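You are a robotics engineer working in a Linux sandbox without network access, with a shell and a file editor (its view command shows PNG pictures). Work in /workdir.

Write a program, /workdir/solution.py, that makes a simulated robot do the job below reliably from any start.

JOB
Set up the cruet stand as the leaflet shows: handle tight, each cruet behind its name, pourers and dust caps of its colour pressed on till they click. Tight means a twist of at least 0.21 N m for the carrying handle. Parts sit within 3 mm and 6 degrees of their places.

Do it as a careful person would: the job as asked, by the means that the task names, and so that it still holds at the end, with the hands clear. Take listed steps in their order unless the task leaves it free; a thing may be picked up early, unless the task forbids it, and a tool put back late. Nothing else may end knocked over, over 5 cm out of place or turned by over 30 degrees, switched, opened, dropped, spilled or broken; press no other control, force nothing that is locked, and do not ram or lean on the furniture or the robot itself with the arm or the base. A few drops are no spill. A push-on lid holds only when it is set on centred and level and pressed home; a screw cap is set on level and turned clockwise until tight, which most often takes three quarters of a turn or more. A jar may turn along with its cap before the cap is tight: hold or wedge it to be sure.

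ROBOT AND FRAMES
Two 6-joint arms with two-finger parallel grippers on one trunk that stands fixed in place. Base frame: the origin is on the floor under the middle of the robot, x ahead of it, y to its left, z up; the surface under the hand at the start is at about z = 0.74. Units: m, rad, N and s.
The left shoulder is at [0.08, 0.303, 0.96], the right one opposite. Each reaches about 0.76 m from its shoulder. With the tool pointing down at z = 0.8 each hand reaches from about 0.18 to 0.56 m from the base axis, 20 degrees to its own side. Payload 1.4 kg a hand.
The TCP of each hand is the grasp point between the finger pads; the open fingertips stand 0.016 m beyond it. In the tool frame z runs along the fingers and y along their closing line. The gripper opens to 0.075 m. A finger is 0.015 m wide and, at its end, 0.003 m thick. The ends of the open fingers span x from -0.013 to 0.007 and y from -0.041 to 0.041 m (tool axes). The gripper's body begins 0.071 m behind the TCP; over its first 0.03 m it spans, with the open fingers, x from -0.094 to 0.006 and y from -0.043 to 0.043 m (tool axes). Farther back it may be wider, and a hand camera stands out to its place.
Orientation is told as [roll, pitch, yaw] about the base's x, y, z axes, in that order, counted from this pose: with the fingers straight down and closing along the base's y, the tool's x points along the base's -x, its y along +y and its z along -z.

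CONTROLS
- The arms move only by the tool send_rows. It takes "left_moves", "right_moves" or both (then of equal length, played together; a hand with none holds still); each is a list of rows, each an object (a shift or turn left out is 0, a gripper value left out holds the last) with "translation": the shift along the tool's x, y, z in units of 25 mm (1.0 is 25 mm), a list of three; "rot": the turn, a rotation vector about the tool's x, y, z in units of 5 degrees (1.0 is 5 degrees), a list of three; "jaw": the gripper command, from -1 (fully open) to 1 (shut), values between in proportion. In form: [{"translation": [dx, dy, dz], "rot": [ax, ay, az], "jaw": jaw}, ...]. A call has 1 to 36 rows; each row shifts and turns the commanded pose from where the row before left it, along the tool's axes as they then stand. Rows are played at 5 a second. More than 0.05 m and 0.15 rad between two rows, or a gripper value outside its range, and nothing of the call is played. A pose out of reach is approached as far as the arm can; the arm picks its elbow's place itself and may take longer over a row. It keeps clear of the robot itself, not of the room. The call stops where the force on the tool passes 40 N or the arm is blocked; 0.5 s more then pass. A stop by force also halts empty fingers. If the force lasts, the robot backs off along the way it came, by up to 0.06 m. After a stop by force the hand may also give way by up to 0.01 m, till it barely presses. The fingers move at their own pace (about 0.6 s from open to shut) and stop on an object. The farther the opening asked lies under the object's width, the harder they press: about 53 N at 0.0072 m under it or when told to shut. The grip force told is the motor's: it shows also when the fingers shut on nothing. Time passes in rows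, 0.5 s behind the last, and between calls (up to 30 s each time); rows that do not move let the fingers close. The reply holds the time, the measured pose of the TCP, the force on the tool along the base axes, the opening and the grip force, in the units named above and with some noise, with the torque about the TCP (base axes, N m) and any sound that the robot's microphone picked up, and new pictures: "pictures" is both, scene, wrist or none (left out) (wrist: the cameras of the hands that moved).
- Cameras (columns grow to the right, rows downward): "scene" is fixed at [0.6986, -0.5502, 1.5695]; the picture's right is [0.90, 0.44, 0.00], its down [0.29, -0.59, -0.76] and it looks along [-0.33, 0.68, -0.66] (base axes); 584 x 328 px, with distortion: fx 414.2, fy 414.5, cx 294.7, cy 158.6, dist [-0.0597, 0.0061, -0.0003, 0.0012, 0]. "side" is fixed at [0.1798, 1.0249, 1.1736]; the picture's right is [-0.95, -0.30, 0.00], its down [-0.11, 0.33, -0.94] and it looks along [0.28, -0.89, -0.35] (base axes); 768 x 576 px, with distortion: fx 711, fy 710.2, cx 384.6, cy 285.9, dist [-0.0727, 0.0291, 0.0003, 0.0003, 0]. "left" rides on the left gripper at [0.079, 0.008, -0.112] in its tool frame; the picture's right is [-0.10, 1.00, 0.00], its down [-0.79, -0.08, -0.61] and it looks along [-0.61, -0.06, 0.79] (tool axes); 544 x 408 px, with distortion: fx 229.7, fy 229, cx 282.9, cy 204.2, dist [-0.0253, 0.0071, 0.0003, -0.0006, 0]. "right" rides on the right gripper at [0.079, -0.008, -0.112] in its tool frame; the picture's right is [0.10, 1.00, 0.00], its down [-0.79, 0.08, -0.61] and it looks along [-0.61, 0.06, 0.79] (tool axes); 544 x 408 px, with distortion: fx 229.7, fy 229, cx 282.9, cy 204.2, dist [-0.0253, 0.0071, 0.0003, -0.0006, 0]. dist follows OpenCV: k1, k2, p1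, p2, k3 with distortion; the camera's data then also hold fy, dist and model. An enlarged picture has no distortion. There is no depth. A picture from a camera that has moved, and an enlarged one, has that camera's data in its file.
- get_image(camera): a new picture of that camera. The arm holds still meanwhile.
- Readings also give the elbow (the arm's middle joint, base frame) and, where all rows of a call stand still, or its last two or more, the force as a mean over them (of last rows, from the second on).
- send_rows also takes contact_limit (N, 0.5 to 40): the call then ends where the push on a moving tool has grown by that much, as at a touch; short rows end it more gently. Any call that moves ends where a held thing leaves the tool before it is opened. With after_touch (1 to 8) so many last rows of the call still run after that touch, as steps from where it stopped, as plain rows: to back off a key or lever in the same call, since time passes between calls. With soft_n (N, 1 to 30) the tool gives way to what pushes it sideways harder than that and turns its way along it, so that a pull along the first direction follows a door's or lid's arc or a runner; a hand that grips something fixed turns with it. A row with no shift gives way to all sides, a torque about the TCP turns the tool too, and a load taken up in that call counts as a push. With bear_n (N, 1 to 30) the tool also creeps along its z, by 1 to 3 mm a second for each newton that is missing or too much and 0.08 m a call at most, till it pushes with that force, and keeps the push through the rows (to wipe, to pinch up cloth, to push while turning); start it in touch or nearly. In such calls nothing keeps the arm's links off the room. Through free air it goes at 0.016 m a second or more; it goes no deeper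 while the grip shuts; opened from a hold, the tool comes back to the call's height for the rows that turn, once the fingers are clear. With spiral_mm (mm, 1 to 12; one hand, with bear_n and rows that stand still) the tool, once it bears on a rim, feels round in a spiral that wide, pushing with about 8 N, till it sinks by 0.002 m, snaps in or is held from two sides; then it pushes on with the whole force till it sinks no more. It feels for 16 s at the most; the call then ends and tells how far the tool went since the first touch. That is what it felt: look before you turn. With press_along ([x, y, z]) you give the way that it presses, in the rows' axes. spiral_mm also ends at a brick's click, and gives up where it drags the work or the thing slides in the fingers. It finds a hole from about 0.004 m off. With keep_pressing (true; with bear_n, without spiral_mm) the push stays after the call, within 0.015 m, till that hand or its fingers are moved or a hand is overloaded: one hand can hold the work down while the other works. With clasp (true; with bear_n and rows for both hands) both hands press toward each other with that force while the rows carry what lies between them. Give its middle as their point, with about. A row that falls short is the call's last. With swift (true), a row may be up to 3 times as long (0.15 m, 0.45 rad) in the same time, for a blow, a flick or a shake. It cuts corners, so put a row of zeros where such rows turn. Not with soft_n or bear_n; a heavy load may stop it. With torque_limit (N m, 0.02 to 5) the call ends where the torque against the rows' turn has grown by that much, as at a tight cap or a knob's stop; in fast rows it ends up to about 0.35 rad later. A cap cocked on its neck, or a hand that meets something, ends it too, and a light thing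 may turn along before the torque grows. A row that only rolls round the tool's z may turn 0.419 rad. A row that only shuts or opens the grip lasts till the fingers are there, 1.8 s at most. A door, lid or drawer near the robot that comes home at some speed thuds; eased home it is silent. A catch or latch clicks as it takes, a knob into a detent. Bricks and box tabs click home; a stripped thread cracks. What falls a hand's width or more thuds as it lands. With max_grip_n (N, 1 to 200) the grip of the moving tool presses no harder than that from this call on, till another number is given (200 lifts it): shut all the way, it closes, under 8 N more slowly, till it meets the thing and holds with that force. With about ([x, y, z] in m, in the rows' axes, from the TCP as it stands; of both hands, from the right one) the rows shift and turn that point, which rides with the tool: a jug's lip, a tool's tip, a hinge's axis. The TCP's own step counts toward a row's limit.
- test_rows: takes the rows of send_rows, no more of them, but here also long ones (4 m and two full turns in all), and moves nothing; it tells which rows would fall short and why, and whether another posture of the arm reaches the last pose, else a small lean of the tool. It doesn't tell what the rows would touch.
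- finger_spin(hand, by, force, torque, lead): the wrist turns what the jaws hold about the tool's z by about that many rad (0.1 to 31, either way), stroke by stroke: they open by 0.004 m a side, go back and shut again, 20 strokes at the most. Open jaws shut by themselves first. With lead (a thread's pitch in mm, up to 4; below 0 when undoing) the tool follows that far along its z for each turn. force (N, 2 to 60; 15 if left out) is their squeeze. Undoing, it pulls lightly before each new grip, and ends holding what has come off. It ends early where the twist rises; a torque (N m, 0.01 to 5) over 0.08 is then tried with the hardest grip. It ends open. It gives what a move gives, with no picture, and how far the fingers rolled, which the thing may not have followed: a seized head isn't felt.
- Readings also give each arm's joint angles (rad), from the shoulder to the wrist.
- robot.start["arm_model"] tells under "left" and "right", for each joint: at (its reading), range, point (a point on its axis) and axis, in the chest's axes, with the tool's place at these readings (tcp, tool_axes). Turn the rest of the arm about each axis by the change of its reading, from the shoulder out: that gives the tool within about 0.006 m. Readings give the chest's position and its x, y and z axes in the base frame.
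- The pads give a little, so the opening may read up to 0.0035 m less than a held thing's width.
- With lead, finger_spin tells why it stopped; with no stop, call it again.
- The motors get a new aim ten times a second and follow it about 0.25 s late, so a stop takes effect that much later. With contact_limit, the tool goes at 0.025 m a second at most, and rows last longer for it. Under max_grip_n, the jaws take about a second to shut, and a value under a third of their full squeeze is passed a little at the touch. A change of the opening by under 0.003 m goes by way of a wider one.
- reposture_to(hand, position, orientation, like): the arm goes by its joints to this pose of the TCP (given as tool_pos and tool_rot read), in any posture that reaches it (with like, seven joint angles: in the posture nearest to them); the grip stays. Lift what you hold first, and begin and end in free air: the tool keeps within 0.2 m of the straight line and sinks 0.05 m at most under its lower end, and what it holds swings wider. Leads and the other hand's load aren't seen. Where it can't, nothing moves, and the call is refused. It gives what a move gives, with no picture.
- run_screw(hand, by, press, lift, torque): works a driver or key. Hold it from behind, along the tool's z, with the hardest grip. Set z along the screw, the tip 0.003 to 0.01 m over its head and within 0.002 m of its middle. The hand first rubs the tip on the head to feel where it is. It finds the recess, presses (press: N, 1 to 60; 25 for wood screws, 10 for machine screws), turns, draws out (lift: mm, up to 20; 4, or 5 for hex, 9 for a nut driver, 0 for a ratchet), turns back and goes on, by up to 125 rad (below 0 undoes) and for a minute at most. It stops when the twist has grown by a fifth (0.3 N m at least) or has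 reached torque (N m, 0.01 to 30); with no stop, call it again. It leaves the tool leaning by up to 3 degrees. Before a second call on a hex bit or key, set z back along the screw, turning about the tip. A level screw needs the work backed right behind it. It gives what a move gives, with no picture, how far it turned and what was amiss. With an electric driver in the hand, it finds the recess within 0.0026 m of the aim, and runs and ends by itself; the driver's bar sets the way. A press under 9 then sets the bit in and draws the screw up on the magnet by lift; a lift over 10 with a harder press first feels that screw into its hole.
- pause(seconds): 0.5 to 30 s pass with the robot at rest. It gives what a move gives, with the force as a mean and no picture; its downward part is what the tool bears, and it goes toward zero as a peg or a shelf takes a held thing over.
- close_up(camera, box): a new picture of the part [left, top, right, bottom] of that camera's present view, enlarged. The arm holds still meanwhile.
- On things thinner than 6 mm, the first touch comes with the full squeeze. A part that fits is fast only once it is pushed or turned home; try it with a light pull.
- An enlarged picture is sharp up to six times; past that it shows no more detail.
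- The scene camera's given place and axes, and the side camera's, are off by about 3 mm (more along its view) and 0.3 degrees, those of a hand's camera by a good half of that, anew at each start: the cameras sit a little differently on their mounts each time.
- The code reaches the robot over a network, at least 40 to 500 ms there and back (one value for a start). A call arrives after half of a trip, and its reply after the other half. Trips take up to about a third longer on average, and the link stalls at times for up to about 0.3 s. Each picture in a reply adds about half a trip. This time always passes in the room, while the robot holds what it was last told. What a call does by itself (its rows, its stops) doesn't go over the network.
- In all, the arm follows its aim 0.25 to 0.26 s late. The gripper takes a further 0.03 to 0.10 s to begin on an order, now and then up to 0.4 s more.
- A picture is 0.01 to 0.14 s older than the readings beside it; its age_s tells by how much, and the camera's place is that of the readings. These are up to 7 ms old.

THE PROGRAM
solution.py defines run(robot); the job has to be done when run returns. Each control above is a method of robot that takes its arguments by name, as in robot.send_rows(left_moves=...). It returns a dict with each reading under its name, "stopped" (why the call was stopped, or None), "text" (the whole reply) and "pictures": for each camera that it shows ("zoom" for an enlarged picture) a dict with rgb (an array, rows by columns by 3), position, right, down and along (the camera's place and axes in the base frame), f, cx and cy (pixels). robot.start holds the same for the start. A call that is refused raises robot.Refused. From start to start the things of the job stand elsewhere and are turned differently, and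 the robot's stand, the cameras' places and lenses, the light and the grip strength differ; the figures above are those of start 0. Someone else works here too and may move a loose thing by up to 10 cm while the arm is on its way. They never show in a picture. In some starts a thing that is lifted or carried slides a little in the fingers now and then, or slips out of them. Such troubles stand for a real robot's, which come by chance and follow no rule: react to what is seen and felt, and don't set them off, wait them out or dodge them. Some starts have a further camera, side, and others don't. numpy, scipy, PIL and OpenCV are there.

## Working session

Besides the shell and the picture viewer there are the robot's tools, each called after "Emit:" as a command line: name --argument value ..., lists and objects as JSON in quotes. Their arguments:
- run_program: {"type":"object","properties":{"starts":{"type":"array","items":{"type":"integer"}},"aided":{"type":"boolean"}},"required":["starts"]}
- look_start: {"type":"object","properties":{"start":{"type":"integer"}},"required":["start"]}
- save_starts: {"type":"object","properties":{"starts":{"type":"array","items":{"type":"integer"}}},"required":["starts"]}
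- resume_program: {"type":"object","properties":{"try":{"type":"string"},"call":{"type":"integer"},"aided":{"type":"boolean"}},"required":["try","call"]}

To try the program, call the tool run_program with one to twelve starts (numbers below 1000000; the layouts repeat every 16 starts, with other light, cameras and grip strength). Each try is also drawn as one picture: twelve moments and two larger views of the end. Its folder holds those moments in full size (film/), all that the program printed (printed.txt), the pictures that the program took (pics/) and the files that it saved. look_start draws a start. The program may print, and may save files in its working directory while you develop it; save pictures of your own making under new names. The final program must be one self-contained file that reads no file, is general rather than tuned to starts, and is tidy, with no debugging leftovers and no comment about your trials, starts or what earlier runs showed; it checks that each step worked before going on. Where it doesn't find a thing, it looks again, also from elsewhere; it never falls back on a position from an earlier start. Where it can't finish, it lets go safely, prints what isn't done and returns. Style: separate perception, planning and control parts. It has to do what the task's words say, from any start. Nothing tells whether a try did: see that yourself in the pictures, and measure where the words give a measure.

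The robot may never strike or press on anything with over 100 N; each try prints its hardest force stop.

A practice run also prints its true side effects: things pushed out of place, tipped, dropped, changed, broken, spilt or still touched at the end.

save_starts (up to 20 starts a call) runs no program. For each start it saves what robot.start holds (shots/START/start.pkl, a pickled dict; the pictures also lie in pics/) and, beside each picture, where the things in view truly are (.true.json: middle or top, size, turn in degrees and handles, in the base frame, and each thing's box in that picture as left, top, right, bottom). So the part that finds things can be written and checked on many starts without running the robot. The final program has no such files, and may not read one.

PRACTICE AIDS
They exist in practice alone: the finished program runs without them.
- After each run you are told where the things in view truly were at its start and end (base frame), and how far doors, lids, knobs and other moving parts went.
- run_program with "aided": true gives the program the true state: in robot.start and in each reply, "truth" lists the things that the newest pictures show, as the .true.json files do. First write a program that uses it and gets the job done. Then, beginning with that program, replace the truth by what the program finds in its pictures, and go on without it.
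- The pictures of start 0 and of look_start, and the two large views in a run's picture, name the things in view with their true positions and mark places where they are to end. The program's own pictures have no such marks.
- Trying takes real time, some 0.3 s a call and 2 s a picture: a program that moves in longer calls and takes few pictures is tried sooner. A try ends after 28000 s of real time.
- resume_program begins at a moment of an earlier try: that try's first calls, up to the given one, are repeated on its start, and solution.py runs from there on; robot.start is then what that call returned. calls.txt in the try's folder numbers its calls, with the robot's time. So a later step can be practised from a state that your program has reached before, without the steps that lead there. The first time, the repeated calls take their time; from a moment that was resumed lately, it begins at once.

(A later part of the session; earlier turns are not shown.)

```bash
cd /workdir && cat src/l_job.py
```

```text
# ======================================================================================
# The job: taking each part and seating it
# ======================================================================================

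TRIES, MAX_STROKES = 8, 40
FREE_TWIST, SEATED_TWIST, TIGHT_TWIST = 0.17, 0.25, 0.45
NO_PUSH = np.zeros(6)


class Job(Scout):
    def __init__(self, world):
        super().__init__(world)
        self.worker = self.last_grasp = None

    def tool_for(self, part, seat, height):
        return seat.target(part, height) @ inverse(part.local)

    def pick(self, part, hand, grasp, onward):
        """Takes a part; onward holds the tool's poses that are to follow."""
        world, kind = self.world, part.kind
        self.make_way(hand.other, [part.pose @ grasp, *onward])
        hand.grip(approach_opening(kind))
        self.travel(hand, plan_overlook(self.room(hand), backed_off(part.pose @ grasp, HOVER)))
        if self.notice_moves([hand]):
            raise Setback('something has been moved')
        self.worker, self.last_grasp = hand, (hand, part.pose @ grasp)
        self.travel(hand, backed_off(part.pose @ grasp, HOVER))
        for distance in (0.015, 0.0):
            part.loosen(spread((2, 2, 0.1), (0.1, 0.1, 1)) if lean_of(part.pose) < 0.5 else spread((2, 2, 0.5), 2))
            if not world.sees(hand, part):
                part.lost = True
                raise Setback('the %s is not where it was' % part.name)
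            hand.move(backed_off(part.pose @ grasp, distance + 0.002), 0.01)
            hand.settle(backed_off(part.pose @ grasp, distance), GRIP_POINT, 1.5 * MM, 1.5 * MM, 1.5 * DEG, tries=3)
        part.origin, seated = part.pose, world.seats[part].engages(part)
        unsquared = step_between(inverse(grasp), inverse(hand.tool.pose) @ part.pose)
        self.close_on(hand, part)
        part.attach(hand.tool, nudged(inverse(grasp), unsquared * (1, 0, 1, 0, 1, 0)), spread((1.5, 0.7, 1.5), (1, 2.5, 1)))
        hand.load = part
        if not seated:
            hand.move(raised(hand.tool.pose, kind.lift), 0.005)
            if not hand.grips(part) or not world.track([hand], [part], part.skin)[part]:
                raise Setback('the %s does not show in the hand' % part.name)

    def close_on(self, hand, part):
        hand.grip(0)
        if not hand.grips(part):
            raise Setback('the fingers did not close on the %s' % part.name)

    def watch(self, eyes, part, seat):
        """Measures a part against its seat."""
        world = self.world
        stand = [thing for thing in (world.base, world.parts['guard']) if thing is world.base or thing.rides_on(world.base)]
        points = np.vstack([part.skin, seat.mouth + 0.016 * np.array(list(product((-1, 1), repeat=3)))])
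        seen = world.track(eyes, list(dict.fromkeys([part, seat.host, *stand])), points)
        if not seen[part] and part.parent is seat.host:
            part.lost = True
        hosts = stand if seat.host is world.base else [seat.host]
        if not seen[part] or len(eyes) > 1 and not any(seen[host] for host in hosts):
            raise Setback('the %s or its seat does not show where it should' % part.name)

    def bring_over(self, hand, part, seat):
        """Holds the part over its seat, with the other hand's camera watching from the side."""
        for _ in range(3):
            held = part.local
            sides, _, cost = best_side(hand, part, inverse(held), seat, self.world.others(part))
            if not np.isfinite(cost):
                raise Setback('there is no room to seat the %s' % part.name)
            at_seat = seat.pose @ sides @ inverse(held)
            self.make_way(hand.other, at_seat)
            self.travel(hand, raised(at_seat[0], seat.depth + LEAD_IN))
            self.try_travel(hand.other, plan_lookout(hand.other, seat, self.world.others(), at_seat))
            self.watch([hand, hand.other], part, seat)
            if span(hand, at_seat[0], seat.pose @ sides[0] @ inverse(part.local)) < 0.015:
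                return

    def enter(self, hand, part, seat):
        """Gets the part's lower end into or onto its seat."""
        for _ in range(4):
            hand.settle(self.tool_for(part, seat, seat.depth + 0.007), carry(part.local, seat.tip), 1.5 * MM, 2.5 * MM, tries=2)
            self.watch([hand, hand.other], part, seat)
            tip = carry(part.local, seat.tip)
            hand.settle(self.tool_for(part, seat, seat.depth + 0.003), tip, 0.7 * MM, 1.5 * MM, 1.3 * DEG)
            hand.nudge(self.tool_for(part, seat, seat.depth - 0.006), tip, wrist=False, rows=3, pushes=NO_PUSH)
            for sway in (0, 1.5, 2.5):
                if seat.height(part) > seat.depth - 0.004:
                    hand.press(carry(hand.tool.pose, tip), 3, sway)
            if seat.engages(part):
                return
            hand.move(raised(hand.tool.pose, seat.depth + 0.007 - seat.height(part)), 0.005)
        raise Setback('the %s does not go in' % part.name)

    def confirm_entry(self, hand, part, seat):
        self.watch([hand, hand.other], part, seat)
        if not seat.engages(part):
            hand.move(raised(hand.tool.pose, max(seat.depth + 0.007 - seat.height(part), 0)), 0.005)
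            raise Setback('the %s is not on its seat' % part.name)

    def bed(self, hand, part, seat):
        """Lowers the part and works it down to the bottom."""
        for force, sway in ((4, 0), (3, 0), (4, 3), (6, 3), (9, 3.5)):
            hand.move(self.tool_for(part, seat, 0), 0.004, pushes=NO_PUSH)
            if (force, sway) != (4, 0):
                hand.wiggle(part.position, force, (3 if part.kind.symmetry else 9) * DEG)
            hand.press(part.position, force, sway)
            if seat.height(part) < 0.004 or force == 9:
                self.confirm_entry(hand, part, seat)
                if seat.height(part) < 1.2 * MM:
                    break

    def click(self, hand, part, seat):
        hand.move(self.tool_for(part, seat, 0), 0.004, pushes=NO_PUSH)
        for force, sway in ((8, 0), (13, 0), (18, 2), (24, 3)):
            if 'snap' not in hand.sounds:
                hand.press(part.position, force, sway)
        if 'snap' in hand.sounds:
            part.fast = True
        else:
            self.confirm_entry(hand, part, seat)

    def screw(self, hand, part, seat):
        """Runs the handle down its thread, stroke by stroke, and tightens it."""
        start_height = (THREAD_START - HANDLE_SEAT) * MM
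        hand.move(self.tool_for(part, seat, min(start_height, seat.height(part))), 0.004, pushes=NO_PUSH)
        hand.press(part.position, 4)
        self.confirm_entry(hand, part, seat)
        grasp = inverse(part.local)
        sides, stroke, _ = best_side(hand, part, grasp, seat, self.world.others(part))
        facing, hand.load = (seat.pose @ sides[0])[:3, :3], None
        part.put(seat.host, raised(seat.pose, min(start_height, seat.height(part))), spread((0.3, 0.3, 1), 0.5))
        start = lambda: pose_of(part.position, facing) @ grasp
        for count in range(MAX_STROKES):
            if abs(heading_of(hand, start()) - heading_of(hand, hand.tool.pose)) > 12 * DEG:
                self.swing_back(hand, part, start())
                part.loosen(spread((0, 0, 0.4), 0))
                seat.host.loosen(spread((1, 1, 0), (0, 0, 1)))
                if count % 2:
                    self.watch([hand], part, seat)
                hand.settle(start(), GRIP_POINT, 1.2 * MM, 1.5 * MM, 1.5 * DEG, tries=3)
                self.close_on(hand, part)
            if self.turn(hand, part, max(stroke, 40 * DEG), 4, torque_limit=SEATED_TWIST) and self.tighten(hand, part):
                seat.host.loosen(spread((3, 3, 0), (0, 0, 5)))
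                part.loosen(spread((0, 0, 1), 0))
                part.fast = True
                return
        raise Setback('the handle does not come tight')

    def swing_back(self, hand, part, start):
        hand.relax()
        hand.grip(part.kind.width + RELEASE_PLAY)
        back = heading_of(hand, hand.tool.pose) - heading_of(hand, start)
        angles = np.linspace(back, 0, int(abs(back) / 0.11) + 2)[1:]
        hand.drive(hand.angles_for(np.array([turned_about(part.position, angle, start) for angle in angles])))

    def turn(self, hand, part, angle, force, **limit):
        """Turns the gripped handle clockwise while pressing on it; tells whether the twist stopped that."""
        angles = np.linspace(0, -angle, int(angle / (5 * DEG)) + 2)[1:]
        path = hand.angles_for(np.array([turned_about(part.position, angle, hand.tool.pose) for angle in angles]))
        try:
            hand.drive(path, (0, 0, -force, 0, 0, 0), part.position, **limit)
        except Setback as stop:
            if 'torque' not in str(stop):
                raise
            return True
        return False

    def tighten(self, hand, part):
        """Turns on in small steps until the twist shows that the handle is tight, or that it still runs free."""
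        twists = []
        for angle in (4.9, 4.9, 4.9, 5.5, 6, 7, 8):
            self.turn(hand, part, angle * DEG, 8)
            twists.append(hand.twist(part.position))
            if twists[-1] > TIGHT_TWIST or len(twists) > 2 and twists[-1] < FREE_TWIST:
                return twists[-1] > TIGHT_TWIST
        return np.median(twists[-3:]) > 0.38

    def let_go(self, hand, part, host):
        hand.relax()
        if hand.load is part:
            part.put(host, part.pose, spread(1, 1.5))
        hand.load = self.worker = None
        hand.grip(min(part.kind.width + RELEASE_PLAY, MAX_OPENING))
        hand.move(backed_off(hand.tool.pose, HOVER), 0.008)

    def insert(self, hand, part, seat):
        hand.sounds = ''
        if not seat.engages(part):
            self.bring_over(hand, part, seat)
            self.enter(hand, part, seat)
        (self.screw if seat.screwed else self.click if seat.clicks else self.bed)(hand, part, seat)
        self.let_go(hand, part, seat.host)
        self.watch([hand, hand.other], part, seat)

    def set_down(self, hand, part, pose):
        """Puts the held part down in a free place."""
        place = spare_seat(self.world.base, part, pose)
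        sides, _, _ = best_side(hand, part, inverse(part.local), place, self.world.others(part))
        goal = pose @ sides[0] @ inverse(part.local)
        self.make_way(hand.other, [goal])
        self.travel(hand, raised(goal, part.kind.lift))
        hand.settle(raised(goal, part.kind.lift), GRIP_POINT, MM, 2 * MM)
        hand.move(goal, 0.004, pushes=NO_PUSH)
        hand.press(hand.tool.position, 2)
        self.let_go(hand, part, None)
        part.lost = True

    def take(self, part, seat):
        """Picks a part up for its seat; if it lies awkwardly for that, it is first put down better."""
        world = self.world
        plan = plan_transfer(world.hands, part, seat, world.others(part))
        if plan is not None:
            return self.pick(part, *plan)
        detour = plan_detour(world.hands, part, seat, world.base, world.others(part))
        if detour is None:
            raise Setback('the %s cannot be reached' % part.name)
        self.pick(part, *detour[1])
        self.set_down(self.worker, part, detour[0])
        raise Setback('the %s has been put down anew' % part.name)

    def recover(self, part, put_back):
        """Frees the hand that was at work, unless it still holds its part and is to try again."""
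        hand = self.worker
        if hand is not None and hand.load is not None:
            hand.relax()
            if not hand.grips(part):
                part.attach(None, part.pose, FALLEN)
                part.lost, hand.load = True, None
            elif put_back and self.world.seats[part].engages(part):
                self.let_go(hand, part, self.world.seats[part].host)
            elif put_back:
                self.set_down(hand, part, part.origin)
        if self.worker is not None and hand.load is None:
            self.let_go(hand, part, None)

    def mount(self, part):
        """Brings a part home, whatever state it is in."""
        world, seat, failures = self.world, self.world.seats[part], 0
        for tried in range(TRIES + 1):
            if seat.holds(part, snugly=tried in (1, 2)):
                return
            try:
                if failures:
                    self.recover(part, put_back=failures % 3 == 0)
                if failures or part.lost:
                    self.look_round()
                if tried == TRIES or part.lost or seat.host.lost:
                    break
                if not seat.holds(part, snugly=True):
                    if self.worker is None:
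                        self.take(part, seat)
                    self.insert(self.worker, part, seat)
            except Setback as setback:
                print('%s: %s' % (part.name, setback))
                failures += 1
                if self.worker is not None:
                    part.failed_grasps.append(self.last_grasp)
        self.recover(part, put_back=True)

    def inspect(self):
        """Draws both hands back and measures the whole stand; gives the parts that are not home."""
        world = self.world
        self.go_to_stations(STATIONS[0])
        mounted = [part for part in world.others() if part.rides_on(world.base)]
        if mounted:
            points = np.vstack([part.skin for part in (world.base, *mounted)])
            for part, seen in world.track(world.eyes, [world.base, *mounted], points).items():
                part.lost = seen is False
        return [part for part, seat in world.seats.items() if not seat.holds(part)]

    def assemble(self):
        for part in self.world.seats:
            self.mount(part)
            if not self.world.seats[part].holds(part):
                return
```

```bash
cd /workdir && cat src/i_hand.py src/j_world.py
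```

```text
# ======================================================================================
# Control: one arm. Its joints are springs with friction, so each aim is the wanted angle
# plus a lead for the friction plus the twist that gives the wanted force.
# ======================================================================================

STIFFNESS = np.array([80, 80, 80, 10, 10, 10.0])
FRICTION_LEAD = np.array([3.5, 11, 6, 5, 3, 4]) * 1e-3
LEAST_STEP = np.array([0.6, 0.4, 0.6, 2, 2, 3]) * 1e-3
AIM_SLACK = np.array([0.1, 0.1, 0.1, -0.02, -0.02, -0.02])


class Setback(Exception):
    """A step went wrong in a way that another try may put right."""


class Eye:
    """A fixed camera."""

    def __init__(self, robot, belief, name):
        self.robot, self.name, self.lens = robot, name, View(robot.start['pictures'][name])
        self.camera = Frame(belief, None, self.lens.pose, spread(3.5, 0.3))

    def picture(self, points=None, margin=8):
        """A new view, enlarged round the points if there are any."""
        if points is None:
            reply = self.robot.get_image(camera=self.name)
        else:
            self.lens.pose = self.camera.pose
            pixels = self.lens.project(points)
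            low = np.clip(pixels.min(axis=0) - margin, 0, self.lens.size - 60)
            high = np.clip(pixels.max(axis=0) + margin, low + 60, self.lens.size)
            reply = self.robot.close_up(camera=self.name, box=[int(v) for v in (*low, *high)])
        view = View(reply['pictures'][self.name if points is None else 'zoom'], self.lens.cast)
        self.take_in_picture(reply, view)
        view.pose = self.camera.pose
        return view

    def take_in_picture(self, reply, view):
        pass


class Hand(Eye):
    """An arm with its gripper and its camera."""

    def __init__(self, robot, belief, name):
        super().__init__(robot, belief, name)
        self.root_as_read = pose_of((0.06, 0.3 if name == 'left' else -0.3, 0.96))
        self.root = Frame(belief, None, self.root_as_read, spread(10, (0.4, 0.4, 0.01)))
        as_read = self.pose_in(robot.start)
        self.joints = Joints(belief, self.root, arm_angles(inverse(self.root_as_read) @ as_read))
        self.tool = Frame(belief, self.joints, np.eye(4), spread((1, 1, 2.5), 0.05))
        self.mount_as_read = inverse(as_read) @ self.lens.pose
        self.camera.attach(self.tool, self.mount_as_read, spread(1.7, 0.2))
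        self.aim, self.bias, self.friction = self.joints.reading, np.zeros(6), FRICTION_LEAD
        self.heading, self.load, self.other, self.sounds = np.zeros(6), None, None, ''
        self.take_in(robot.start)

    def pose_in(self, reply):
        rotation = Rotation.from_euler('xyz', reply[self.name + '_tool_rot']).as_matrix() @ TOOL_DOWN
        return pose_of(reply[self.name + '_tool_pos'], rotation)

    def read(self, as_read):
        self.joints.read(arm_angles(inverse(self.root_as_read) @ as_read))

    def take_in(self, reply):
        self.read(self.pose_in(reply))
        self.opening = reply[self.name + '_gripper_width']
        self.tool.shape = gripper_shape(round(self.opening / MM, 1))

    def angles_for(self, poses):
        """What the joints read when the tool truly stands at these poses."""
        return arm_angles(inverse(self.root.pose) @ poses @ inverse(self.tool.local)) - self.joints.offset

    def jacobian(self, q, point):
        axes = np.kron(np.eye(2), self.root.pose[:3, :3])
        return axes @ arm_jacobian(q + self.joints.offset, carry(inverse(self.root.pose), point))

    def send(self, aims, jaw=None, **limits):
        rows = []
        for aim in np.clip(np.reshape(aims, (-1, 6)), JOINT_LOW - AIM_SLACK, JOINT_HIGH + AIM_SLACK):
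            change = aim - self.aim
            step = step_between(arm_chain(self.aim)[0], arm_chain(aim)[0])
            count = int(max(norm(step[:3]) / 0.042, norm(step[3:]) / 0.13)) + 1
            for _ in range(count):
                step = inverse(arm_chain(self.aim)[0]) @ arm_chain(self.aim + change / count)[0]
                rows.append({'translation': (step[:3, 3] / 0.025).tolist(), 'rot': (vector_of(step[:3, :3]) / (5 * DEG)).tolist()})
                self.aim = self.aim + change / count
        if jaw is not None:
            rows = rows or [{}]
            rows[0]['jaw'] = float(np.clip(1 - 2 * jaw / MAX_OPENING, -1, 1))
        for first in range(0, len(rows), 36):
            try:
                self.reply = self.robot.send_rows(**{self.name + '_moves': rows[first:first + 36]}, **limits)
            except self.robot.Refused as refusal:
                self.aim = self.joints.reading + self.bias + self.heading * self.friction
                raise Setback('a move was refused: %s' % refusal)
            self.take_in(self.reply)
            self.sounds += str(self.reply.get('heard', ''))
            if self.reply['stopped']:
                self.aim = self.joints.reading
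                raise Setback(self.reply['stopped'])
            if 'out of reach' in self.reply['text']:
                self.aim = self.joints.reading + self.bias + self.heading * self.friction
                raise Setback('the %s arm fell short' % self.name)

    def drive(self, path, pushes=None, at=None, **options):
        """Moves the joints along a path; pushes are the forces and torques to exert at a point meanwhile."""
        aims, before = [], self.joints.reading
        wrenches = np.zeros((len(path), 6)) if pushes is None else np.broadcast_to(pushes, (len(path), 6))
        for q, wrench in zip(path, wrenches):
            self.heading = np.clip(self.heading + (q - before) / LEAST_STEP, -1, 1)
            torque = self.jacobian(q, self.tool.position if at is None else at).T @ wrench
            if self.load is not None:
                tcp = (self.root.pose @ arm_chain(q + self.joints.offset)[0])[:3, 3]
                torque = torque + self.jacobian(q, tcp)[2] * self.load.kind.weight
            aims.append(q + self.bias + self.heading * self.friction + torque / STIFFNESS)
            before = q
        self.send(aims, **options)
        miss = path[-1] - self.joints.reading
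        if pushes is None:
            learnt = np.clip(miss, -0.012, 0.012)
            self.bias = np.clip(self.bias + 0.5 * learnt, -0.05, 0.05)
            self.friction = np.clip(self.friction + 0.15 * self.heading * learnt, 0.4 * FRICTION_LEAD, 2 * FRICTION_LEAD)
        return miss

    def move(self, target, step=0.03, **options):
        return self.drive(self.angles_for(straight(self, self.tool.pose, target, step)), **options)

    def grip(self, opening):
        self.send([], opening)

    def grips(self, part):
        return abs(self.opening - part.kind.width + 0.0015) < 0.003

    def twist(self, axis):
        """The torque about an upright axis that resists a clockwise turn."""
        force, moment = (np.array(self.reply[self.name + key]) for key in ('_force', '_moment'))
        return (moment + np.cross(self.tool.position - axis, force))[2]

    def error(self, target, point):
        """Shift of a point (tool frame) and turn that would bring the tool to the target."""
        return np.r_[carry(target, point) - carry(self.tool.pose, point), step_between(self.tool.pose, target)[3:]]

    def nudge(self, target, point, wrist=True, rows=1, **options):
        """A small move toward the target; the wrist, whose joints jerk most, can be left at rest."""
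        q, error = self.joints.reading, self.error(target, point)
        count = 6 if wrist else 3
        change = np.linalg.solve(self.jacobian(q, carry(self.tool.pose, point))[:count, :count], error[:count])
        if not wrist:
            self.heading[3:] = 0
        self.drive(q + np.outer(np.arange(1, rows + 1) / rows, np.pad(change, (0, 6 - count))), **options)

    def settle(self, target, point, sideways, height, turn=1.0 * DEG, tries=8):
        """Brings a point of the tool within these bounds of its place; tells whether it got there."""
        for tried in range(tries + 1):
            error = self.error(target, point)
            turned = norm(error[3:]) > turn
            if norm(error[:2]) < sideways and abs(error[2]) < height and not turned:
                return True
            if tried < tries:
                self.nudge(target, point, wrist=turned, rows=1 + int(norm(error[:3]) / 0.008))
        return False

    def relax(self):
        """Stops pushing on whatever the hand touches."""
        self.heading = np.zeros(6)
        self.drive([self.joints.reading] * 2, np.zeros(6))

    def press(self, point, force, sway=0.0):
        """Pushes down at a point, swaying round once and a half if asked to."""
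        angles = np.arange(12) * np.pi / 4 if sway else []
        pushes = [(sway * np.cos(a), sway * np.sin(a), -force, 0, 0, 0) for a in angles] + [(0, 0, -force, 0, 0, 0)] * 2
        self.heading = np.zeros(6)
        self.drive([self.joints.reading] * len(pushes), pushes, point)

    def wiggle(self, point, force, angle):
        """Pushes down at a point while turning to and fro about the upright through it."""
        turns = angle * np.array([0.5, 1, 0.5, 0, -0.5, -1, -0.5, 0] * 2)
        path = self.angles_for(np.array([turned_about(point, turn, self.tool.pose) for turn in turns]))
        self.drive(path, (0, 0, -force, 0, 0, 0), point)

    def take_in_picture(self, reply, view):
        self.sounds += str(reply.get('heard', ''))
        self.read(view.pose @ inverse(self.mount_as_read))


# ======================================================================================
# Perception: what is known of the table
# ======================================================================================

ORDER = ['guard', 'handle', 'green cruet', 'red cruet', 'green pourer', 'red pourer', 'green cap', 'red cap']
HANDLE_SEAT, THREAD_START, CRUET_SEAT, CAP_SEAT = 82, 87, 17.2, 32
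GOOD_FIT, GOOD_SCORE = 0.4, 0.25
ON_TABLE, FALLEN = spread((4, 4, 0.1), (0.1, 0.1, 3)), spread((4, 4, 1.5), 5)


class Part(Frame):
    """A thing on the table. It is lost until a picture has shown it; fast: clicked on or screwed tight."""

    def __init__(self, belief, name):
        self.name, self.kind, self.lost, self.fast = name, KINDS[name], True, False
        self.origin, self.failed_grasps = None, []
        super().__init__(belief, None, np.eye(4), ON_TABLE, self.kind.shape)

    @property
    def skin(self):
        return carry(self.pose, self.shape.skin)

    def put(self, parent, pose, covariance):
        self.attach(parent, pose if parent is None else inverse(parent.pose) @ pose, covariance)
        self.lost = False

    def rides_on(self, frame):
        return self.parent is frame or isinstance(self.parent, Part) and self.parent.rides_on(frame)


class Seat:
    """A part's place on its host. depth: the way down (mm) from where the two first meet; tip: how far
    the part reaches below its origin; guide: what it passes through first."""

    def __init__(self, host, local, depth, best_tilt=0.3, tip=0, guide=None, screwed=False, clicks=False):
        self.host, self.local, self.depth, self.tip = host, local, depth * MM, -UP * tip * MM
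        self.best_tilt, self.guide, self.screwed, self.clicks = best_tilt, guide, screwed, clicks

    @property
    def pose(self):
        return self.host.pose @ self.local

    @property
    def mouth(self):
        mouth = carry(self.pose, self.tip + UP * self.depth)
        if self.guide is not None:
            holes = carry(self.guide.pose, np.array([[x, 0, GUARD_HEIGHT] for x in (-WELL_X, WELL_X)]) * MM)
            mouth[:2] = holes[norm(holes - mouth).argmin(), :2]
        return mouth

    def offset(self, part):
        return carry(inverse(self.pose), carry(part.pose, self.tip)) - self.tip

    def height(self, part):
        return self.offset(part)[2]

    def target(self, part, height):
        """The part's pose at this height over the seat, turned as nearly as may be like it is now."""
        yaw = yaw_of(inverse(self.pose) @ part.pose)
        yaw -= wrap(yaw, part.kind.symmetry) if part.kind.symmetry else 0
        way = self.mouth - carry(self.pose, self.tip)
        return shifted(self.pose @ spin(yaw), np.r_[way[:2] * np.clip(height / max(self.depth, MM), 0, 1), height])

    def engages(self, part):
        return norm(self.offset(part)[:2]) < 0.006 and -0.008 < self.height(part) < self.depth - 0.004

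    def holds(self, part, snugly=False):
        """Whether the part is home: within the job's bounds or, snugly, well within them."""
        if part.lost or part.parent is not self.host or (self.screwed or self.clicks) and not part.fast:
            return False
        turn = norm(step_between(part.pose, self.target(part, 0))[3:])
        if snugly and not part.fast and (self.height(part) > 1.4 * MM or turn > 2.5 * DEG):
            return False
        return norm(self.offset(part)) < 2.8 * MM and turn < 5.5 * DEG


def spare_seat(base, part, pose):
    """A place on the table or in the rack at which to put a part down."""
    return Seat(base, inverse(base.pose) @ pose, 0)


def plan_detour(hands, part, seat, base, others):
    """A pose on the table from which the part can go to its seat, and the transfer that takes it there; or None."""
    parent, local, now = part.parent, part.local, part.pose
    middle = carry(now, part.shape.middle)
    inward = unit((np.array([0.36, 0, 0]) - middle) * (1, 1, 0))
    for shift, angle in product((0, 0.06, 0.12, 0.2, 0.3), np.array([0, 60, -60, 120, -120]) * DEG):
        spot = shifted(pose_of(middle) @ spin(angle) @ pose_of(-middle) @ now, shift * inward)
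        spot[2, 3] += TABLE_Z - carry(spot, part.shape.skin)[:, 2].min()
        steady = lean_of(spot) > 0.5 or 'standing' in part.kind.rests
        if steady and distance_to(placed(others), carry(spot, part.shape.skin)).min() > 0.02:
            part.parent, part.local = None, spot
            onward = plan_transfer(hands, part, seat, others)
            part.parent, part.local = parent, local
            transfer = onward and plan_transfer(hands, part, spare_seat(base, part, spot), others)
            if transfer:
                return spot, transfer
    return None


def plan_seats(parts):
    """Where each part belongs, as the leaflet shows it."""
    base, at = parts['base'], lambda x, z: pose_of(np.array([x, 0, z]) * MM)
    seats = {'guard': Seat(base, at(0, POST_SHOULDER), STUD_TOP - POST_SHOULDER, 0.2),
             'handle': Seat(base, at(0, HANDLE_SEAT), STUD_TOP - HANDLE_SEAT, 0.1, screwed=True)}
    for colour, x in (('green', -WELL_X), ('red', WELL_X)):
        cruet, pourer = parts[colour + ' cruet'], parts[colour + ' pourer']
        seats[cruet.name] = Seat(base, at(x, CRUET_SEAT), HANDLE_SEAT - CRUET_SEAT, 0.4, guide=parts['guard'])
        seats[pourer.name] = Seat(cruet, at(0, CRUET_HEIGHT), PLUG_LENGTH, tip=PLUG_LENGTH, clicks=True)
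        seats[colour + ' cap'] = Seat(pourer, at(0, CAP_SEAT), SPOUT_TOP - CAP_SEAT, clicks=True)
    return {parts[name]: seats[name] for name in ORDER}


class World:
    def __init__(self, robot):
        self.belief = Belief()
        self.parts = {name: Part(self.belief, name) for name in KINDS}
        self.base, self.seats = self.parts['base'], plan_seats(self.parts)
        self.trunk = Frame(self.belief, None, np.eye(4), spread(0, 0), TRUNK)
        self.hands = [Hand(robot, self.belief, name) for name in ('left', 'right')]
        self.hands[0].other, self.hands[1].other = self.hands[::-1]
        self.eyes = [Eye(robot, self.belief, name) for name in ('scene', 'side') if name in robot.start['pictures']] + self.hands

    @property
    def robot_parts(self):
        return [self.trunk, *(hand.tool for hand in self.hands)]

    def others(self, *parts):
        return [other for other in self.parts.values() if other not in parts and not other.lost]

    def fit(self, view, camera, bodies):
        """Fits the bodies in a view, leaving out those that don't fit; gives the quality of each that shows."""
        scenery, qualities = [*self.others(), *self.robot_parts], {}
        while bodies:
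            saved = self.belief.save()
            found = fit_view(self.belief, view, camera, bodies, scenery)
            qualities.update(found)
            if min(found.values(), default=1) >= GOOD_FIT:
                break
            self.belief.restore(saved)
            bodies = [body for body in found if found[body] > min(found.values())]
        view.pose = camera.pose
        return qualities

    def enlarged_view(self, eye, body, points):
        middle = points.mean(axis=0)
        doubt = np.sqrt(np.trace(self.belief.doubt(body, eye.camera, middle)))
        return eye.picture(points, 6 + 1.5 * doubt * eye.lens.f / norm(middle - eye.camera.position))

    def sees(self, eye, part):
        """Measures a part in an enlarged picture; tells whether it is there."""
        return self.fit(self.enlarged_view(eye, part, part.skin), eye.camera, [part]).get(part, 0) >= GOOD_FIT

    def track(self, eyes, bodies, points):
        """Measures bodies that may have shifted, in each eye's enlarged picture of the points.

        Tells for each whether it fits in any picture; None if it shows in none."""
        seen = dict.fromkeys(bodies)
        for body in bodies:
            body.loosen(spread(0.5, 0.6) if body.parent in [hand.tool for hand in self.hands] else spread(*body.kind.play))
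        for eye in eyes:
            view, before = self.enlarged_view(eye, bodies[0], points), self.belief.save()
            found = self.fit(view, eye.camera, bodies)
            strays = [body for body in found if found[body] < GOOD_FIT and not seen[body]]
            if strays:
                after = self.belief.save()
                self.belief.restore(before)
                for body in strays:
                    body.loosen(spread((5, 5, 0), (0, 0, 4)) if body.parent is None else spread(4, 6))
                again = self.fit(view, eye.camera, bodies)
                if sum(again.values()) > sum(found.values()) + 0.15 and any(again.get(body, 0) >= GOOD_FIT for body in strays):
                    found = again
                else:
                    self.belief.restore(after)
            seen.update({body: bool(seen[body]) or quality >= GOOD_FIT for body, quality in found.items()})
        return seen

    def wide_view(self, eye):
        """A whole picture, with the depth at which the arms block it."""
        view = eye.picture()
        pixels = view.coarse_pixels(4)
        blind = np.minimum(cast_rays(view, pixels, placed(self.robot_parts))[0], 9)
        for hand in self.hands:
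            balls = arm_balls(hand, hand.tool.pose[None])[0]
            for ball, radius, depth in zip(balls, BALL_RADII, carry(inverse(view.pose), balls)[:, 2]):
                if hand is not eye and depth > radius:
                    covered = norm(pixels - view.project(ball)) < view.f * radius / depth
                    blind[covered] = np.minimum(blind[covered], depth)
        view.eye, view.blind = eye, view.enlarged(cv2.erode(blind, np.ones((3, 3))))
        return view

    def evidence_on(self, part, views):
        """The views' evidence for a part among all else that is known, and what rides on the part."""
        riders = [other for other in self.others() if other.rides_on(part)]
        known = placed(self.others(part, *riders))
        return [Evidence(view, known) for view in views], [(rider.shape, inverse(part.pose) @ rider.pose) for rider in riders]

    def has_moved(self, part, views):
        """Whether the views show bare table in the part's place, or show the part beside it."""
        evidences, _ = self.evidence_on(part, views)
        shifts = square_grid((-20, -20), (20, 20), 1) * 0.006
        scores = sum(evidence.scores([(part.shape, part.pose)], shifts) for evidence in evidences)
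        here = scores[norm(shifts) < 0.009].max()
        return here < -0.2 or scores.max() > max(here, 0) + GOOD_SCORE

    def sightings(self, part, evidences, riders, way):
        """Scores and poses that the evidence offers for a part that rests in a given way."""
        rack, area = self.parts['rack'], SEARCH_AREA
        if way == 'in the rack':
            if rack.lost:
                return []
            area = rack.position[:2] + [[-0.08], [0.08]]
        found = search(evidences, part.kind, part.kind.rests[way], area, riders)
        return [(score, pose) for score, pose in found if score > GOOD_SCORE]

    def find(self, part, views):
        """Searches the views for a thing as it stands at the outset."""
        evidences, riders = self.evidence_on(part, views)
        for way in part.kind.rests:
            for _, pose in self.sightings(part, evidences, riders, way) if way != 'lying' else ():
                return part.put(None, pose, ON_TABLE)

    def find_again(self, part, views):
        """Searches fresh views for a thing that may have been moved or dropped, and measures it from close."""
        evidences, riders = self.evidence_on(part, views)
        scores = lambda pose: [evidence.scores([(part.shape, pose)], np.zeros((1, 3)))[0] for evidence in evidences]
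        guesses = [(score, pose, None) for way in part.kind.rests for score, pose in self.sightings(part, evidences, riders, way)]
        seat = self.seats.get(part)
        if seat is not None and not seat.host.lost:
            poses = [raised(seat.pose, height) for height in np.arange(0, seat.depth + 0.003, 0.003)]
            guesses.append(max(((sum(scores(pose)), pose, seat.host) for pose in poses), key=lambda guess: guess[0]))
        guesses = sorted((guess for guess in guesses if guess[0] > GOOD_SCORE), key=lambda guess: -guess[0])
        part.lost = True
        for _ in range(3):
            if not guesses:
                break
            middle = carry(guesses[0][1], part.shape.middle)
            near = lambda guess: norm(carry(guess[1], part.shape.middle) - middle) < part.shape.radius
            rivals, guesses = [guess[1:] for guess in guesses if near(guess)], [guess for guess in guesses if not near(guess)]
            flip = pose_of(middle) @ spin(np.pi) @ pose_of(-middle)
            rivals += [(flip @ pose, host) for pose, host in rivals if lean_of(pose) > 0.5]
            plainness = np.max([scores(pose) for pose, _ in rivals], axis=0)
            sharpness = [(score - 0.08) / view.pixel_size(middle) for score, view in zip(plainness, views)]
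            best = np.argsort(sharpness)[::-1]
            if self.choose(part, rivals, [views[index].eye for index in best[:2] if sharpness[index] > 0 or index == best[0]]):
                return

    def choose(self, part, rivals, eyes):
        """Keeps that of the rival poses, each with its host, which the eyes' enlarged pictures bear out best."""
        points = np.vstack([carry(pose, part.shape.skin) for pose, _ in rivals])
        views = {eye: eye.picture(points, 12) for eye in eyes}
        outcomes, before = [], self.belief.save()
        for pose, host in rivals:
            self.belief.restore(before)
            part.put(host, pose, ON_TABLE if host is None and lean_of(pose) < 0.5 else FALLEN)
            qualities = [self.fit(view, eye.camera, [part]).get(part, 0) for eye, view in views.items()]
            outcomes.append((sum(qualities), qualities[0], host, self.belief.save()))
        _, quality, part.parent, after = max(outcomes, key=lambda outcome: outcome[0])
        self.belief.restore(after)
        part.lost = quality < GOOD_FIT
        return not part.lost
```

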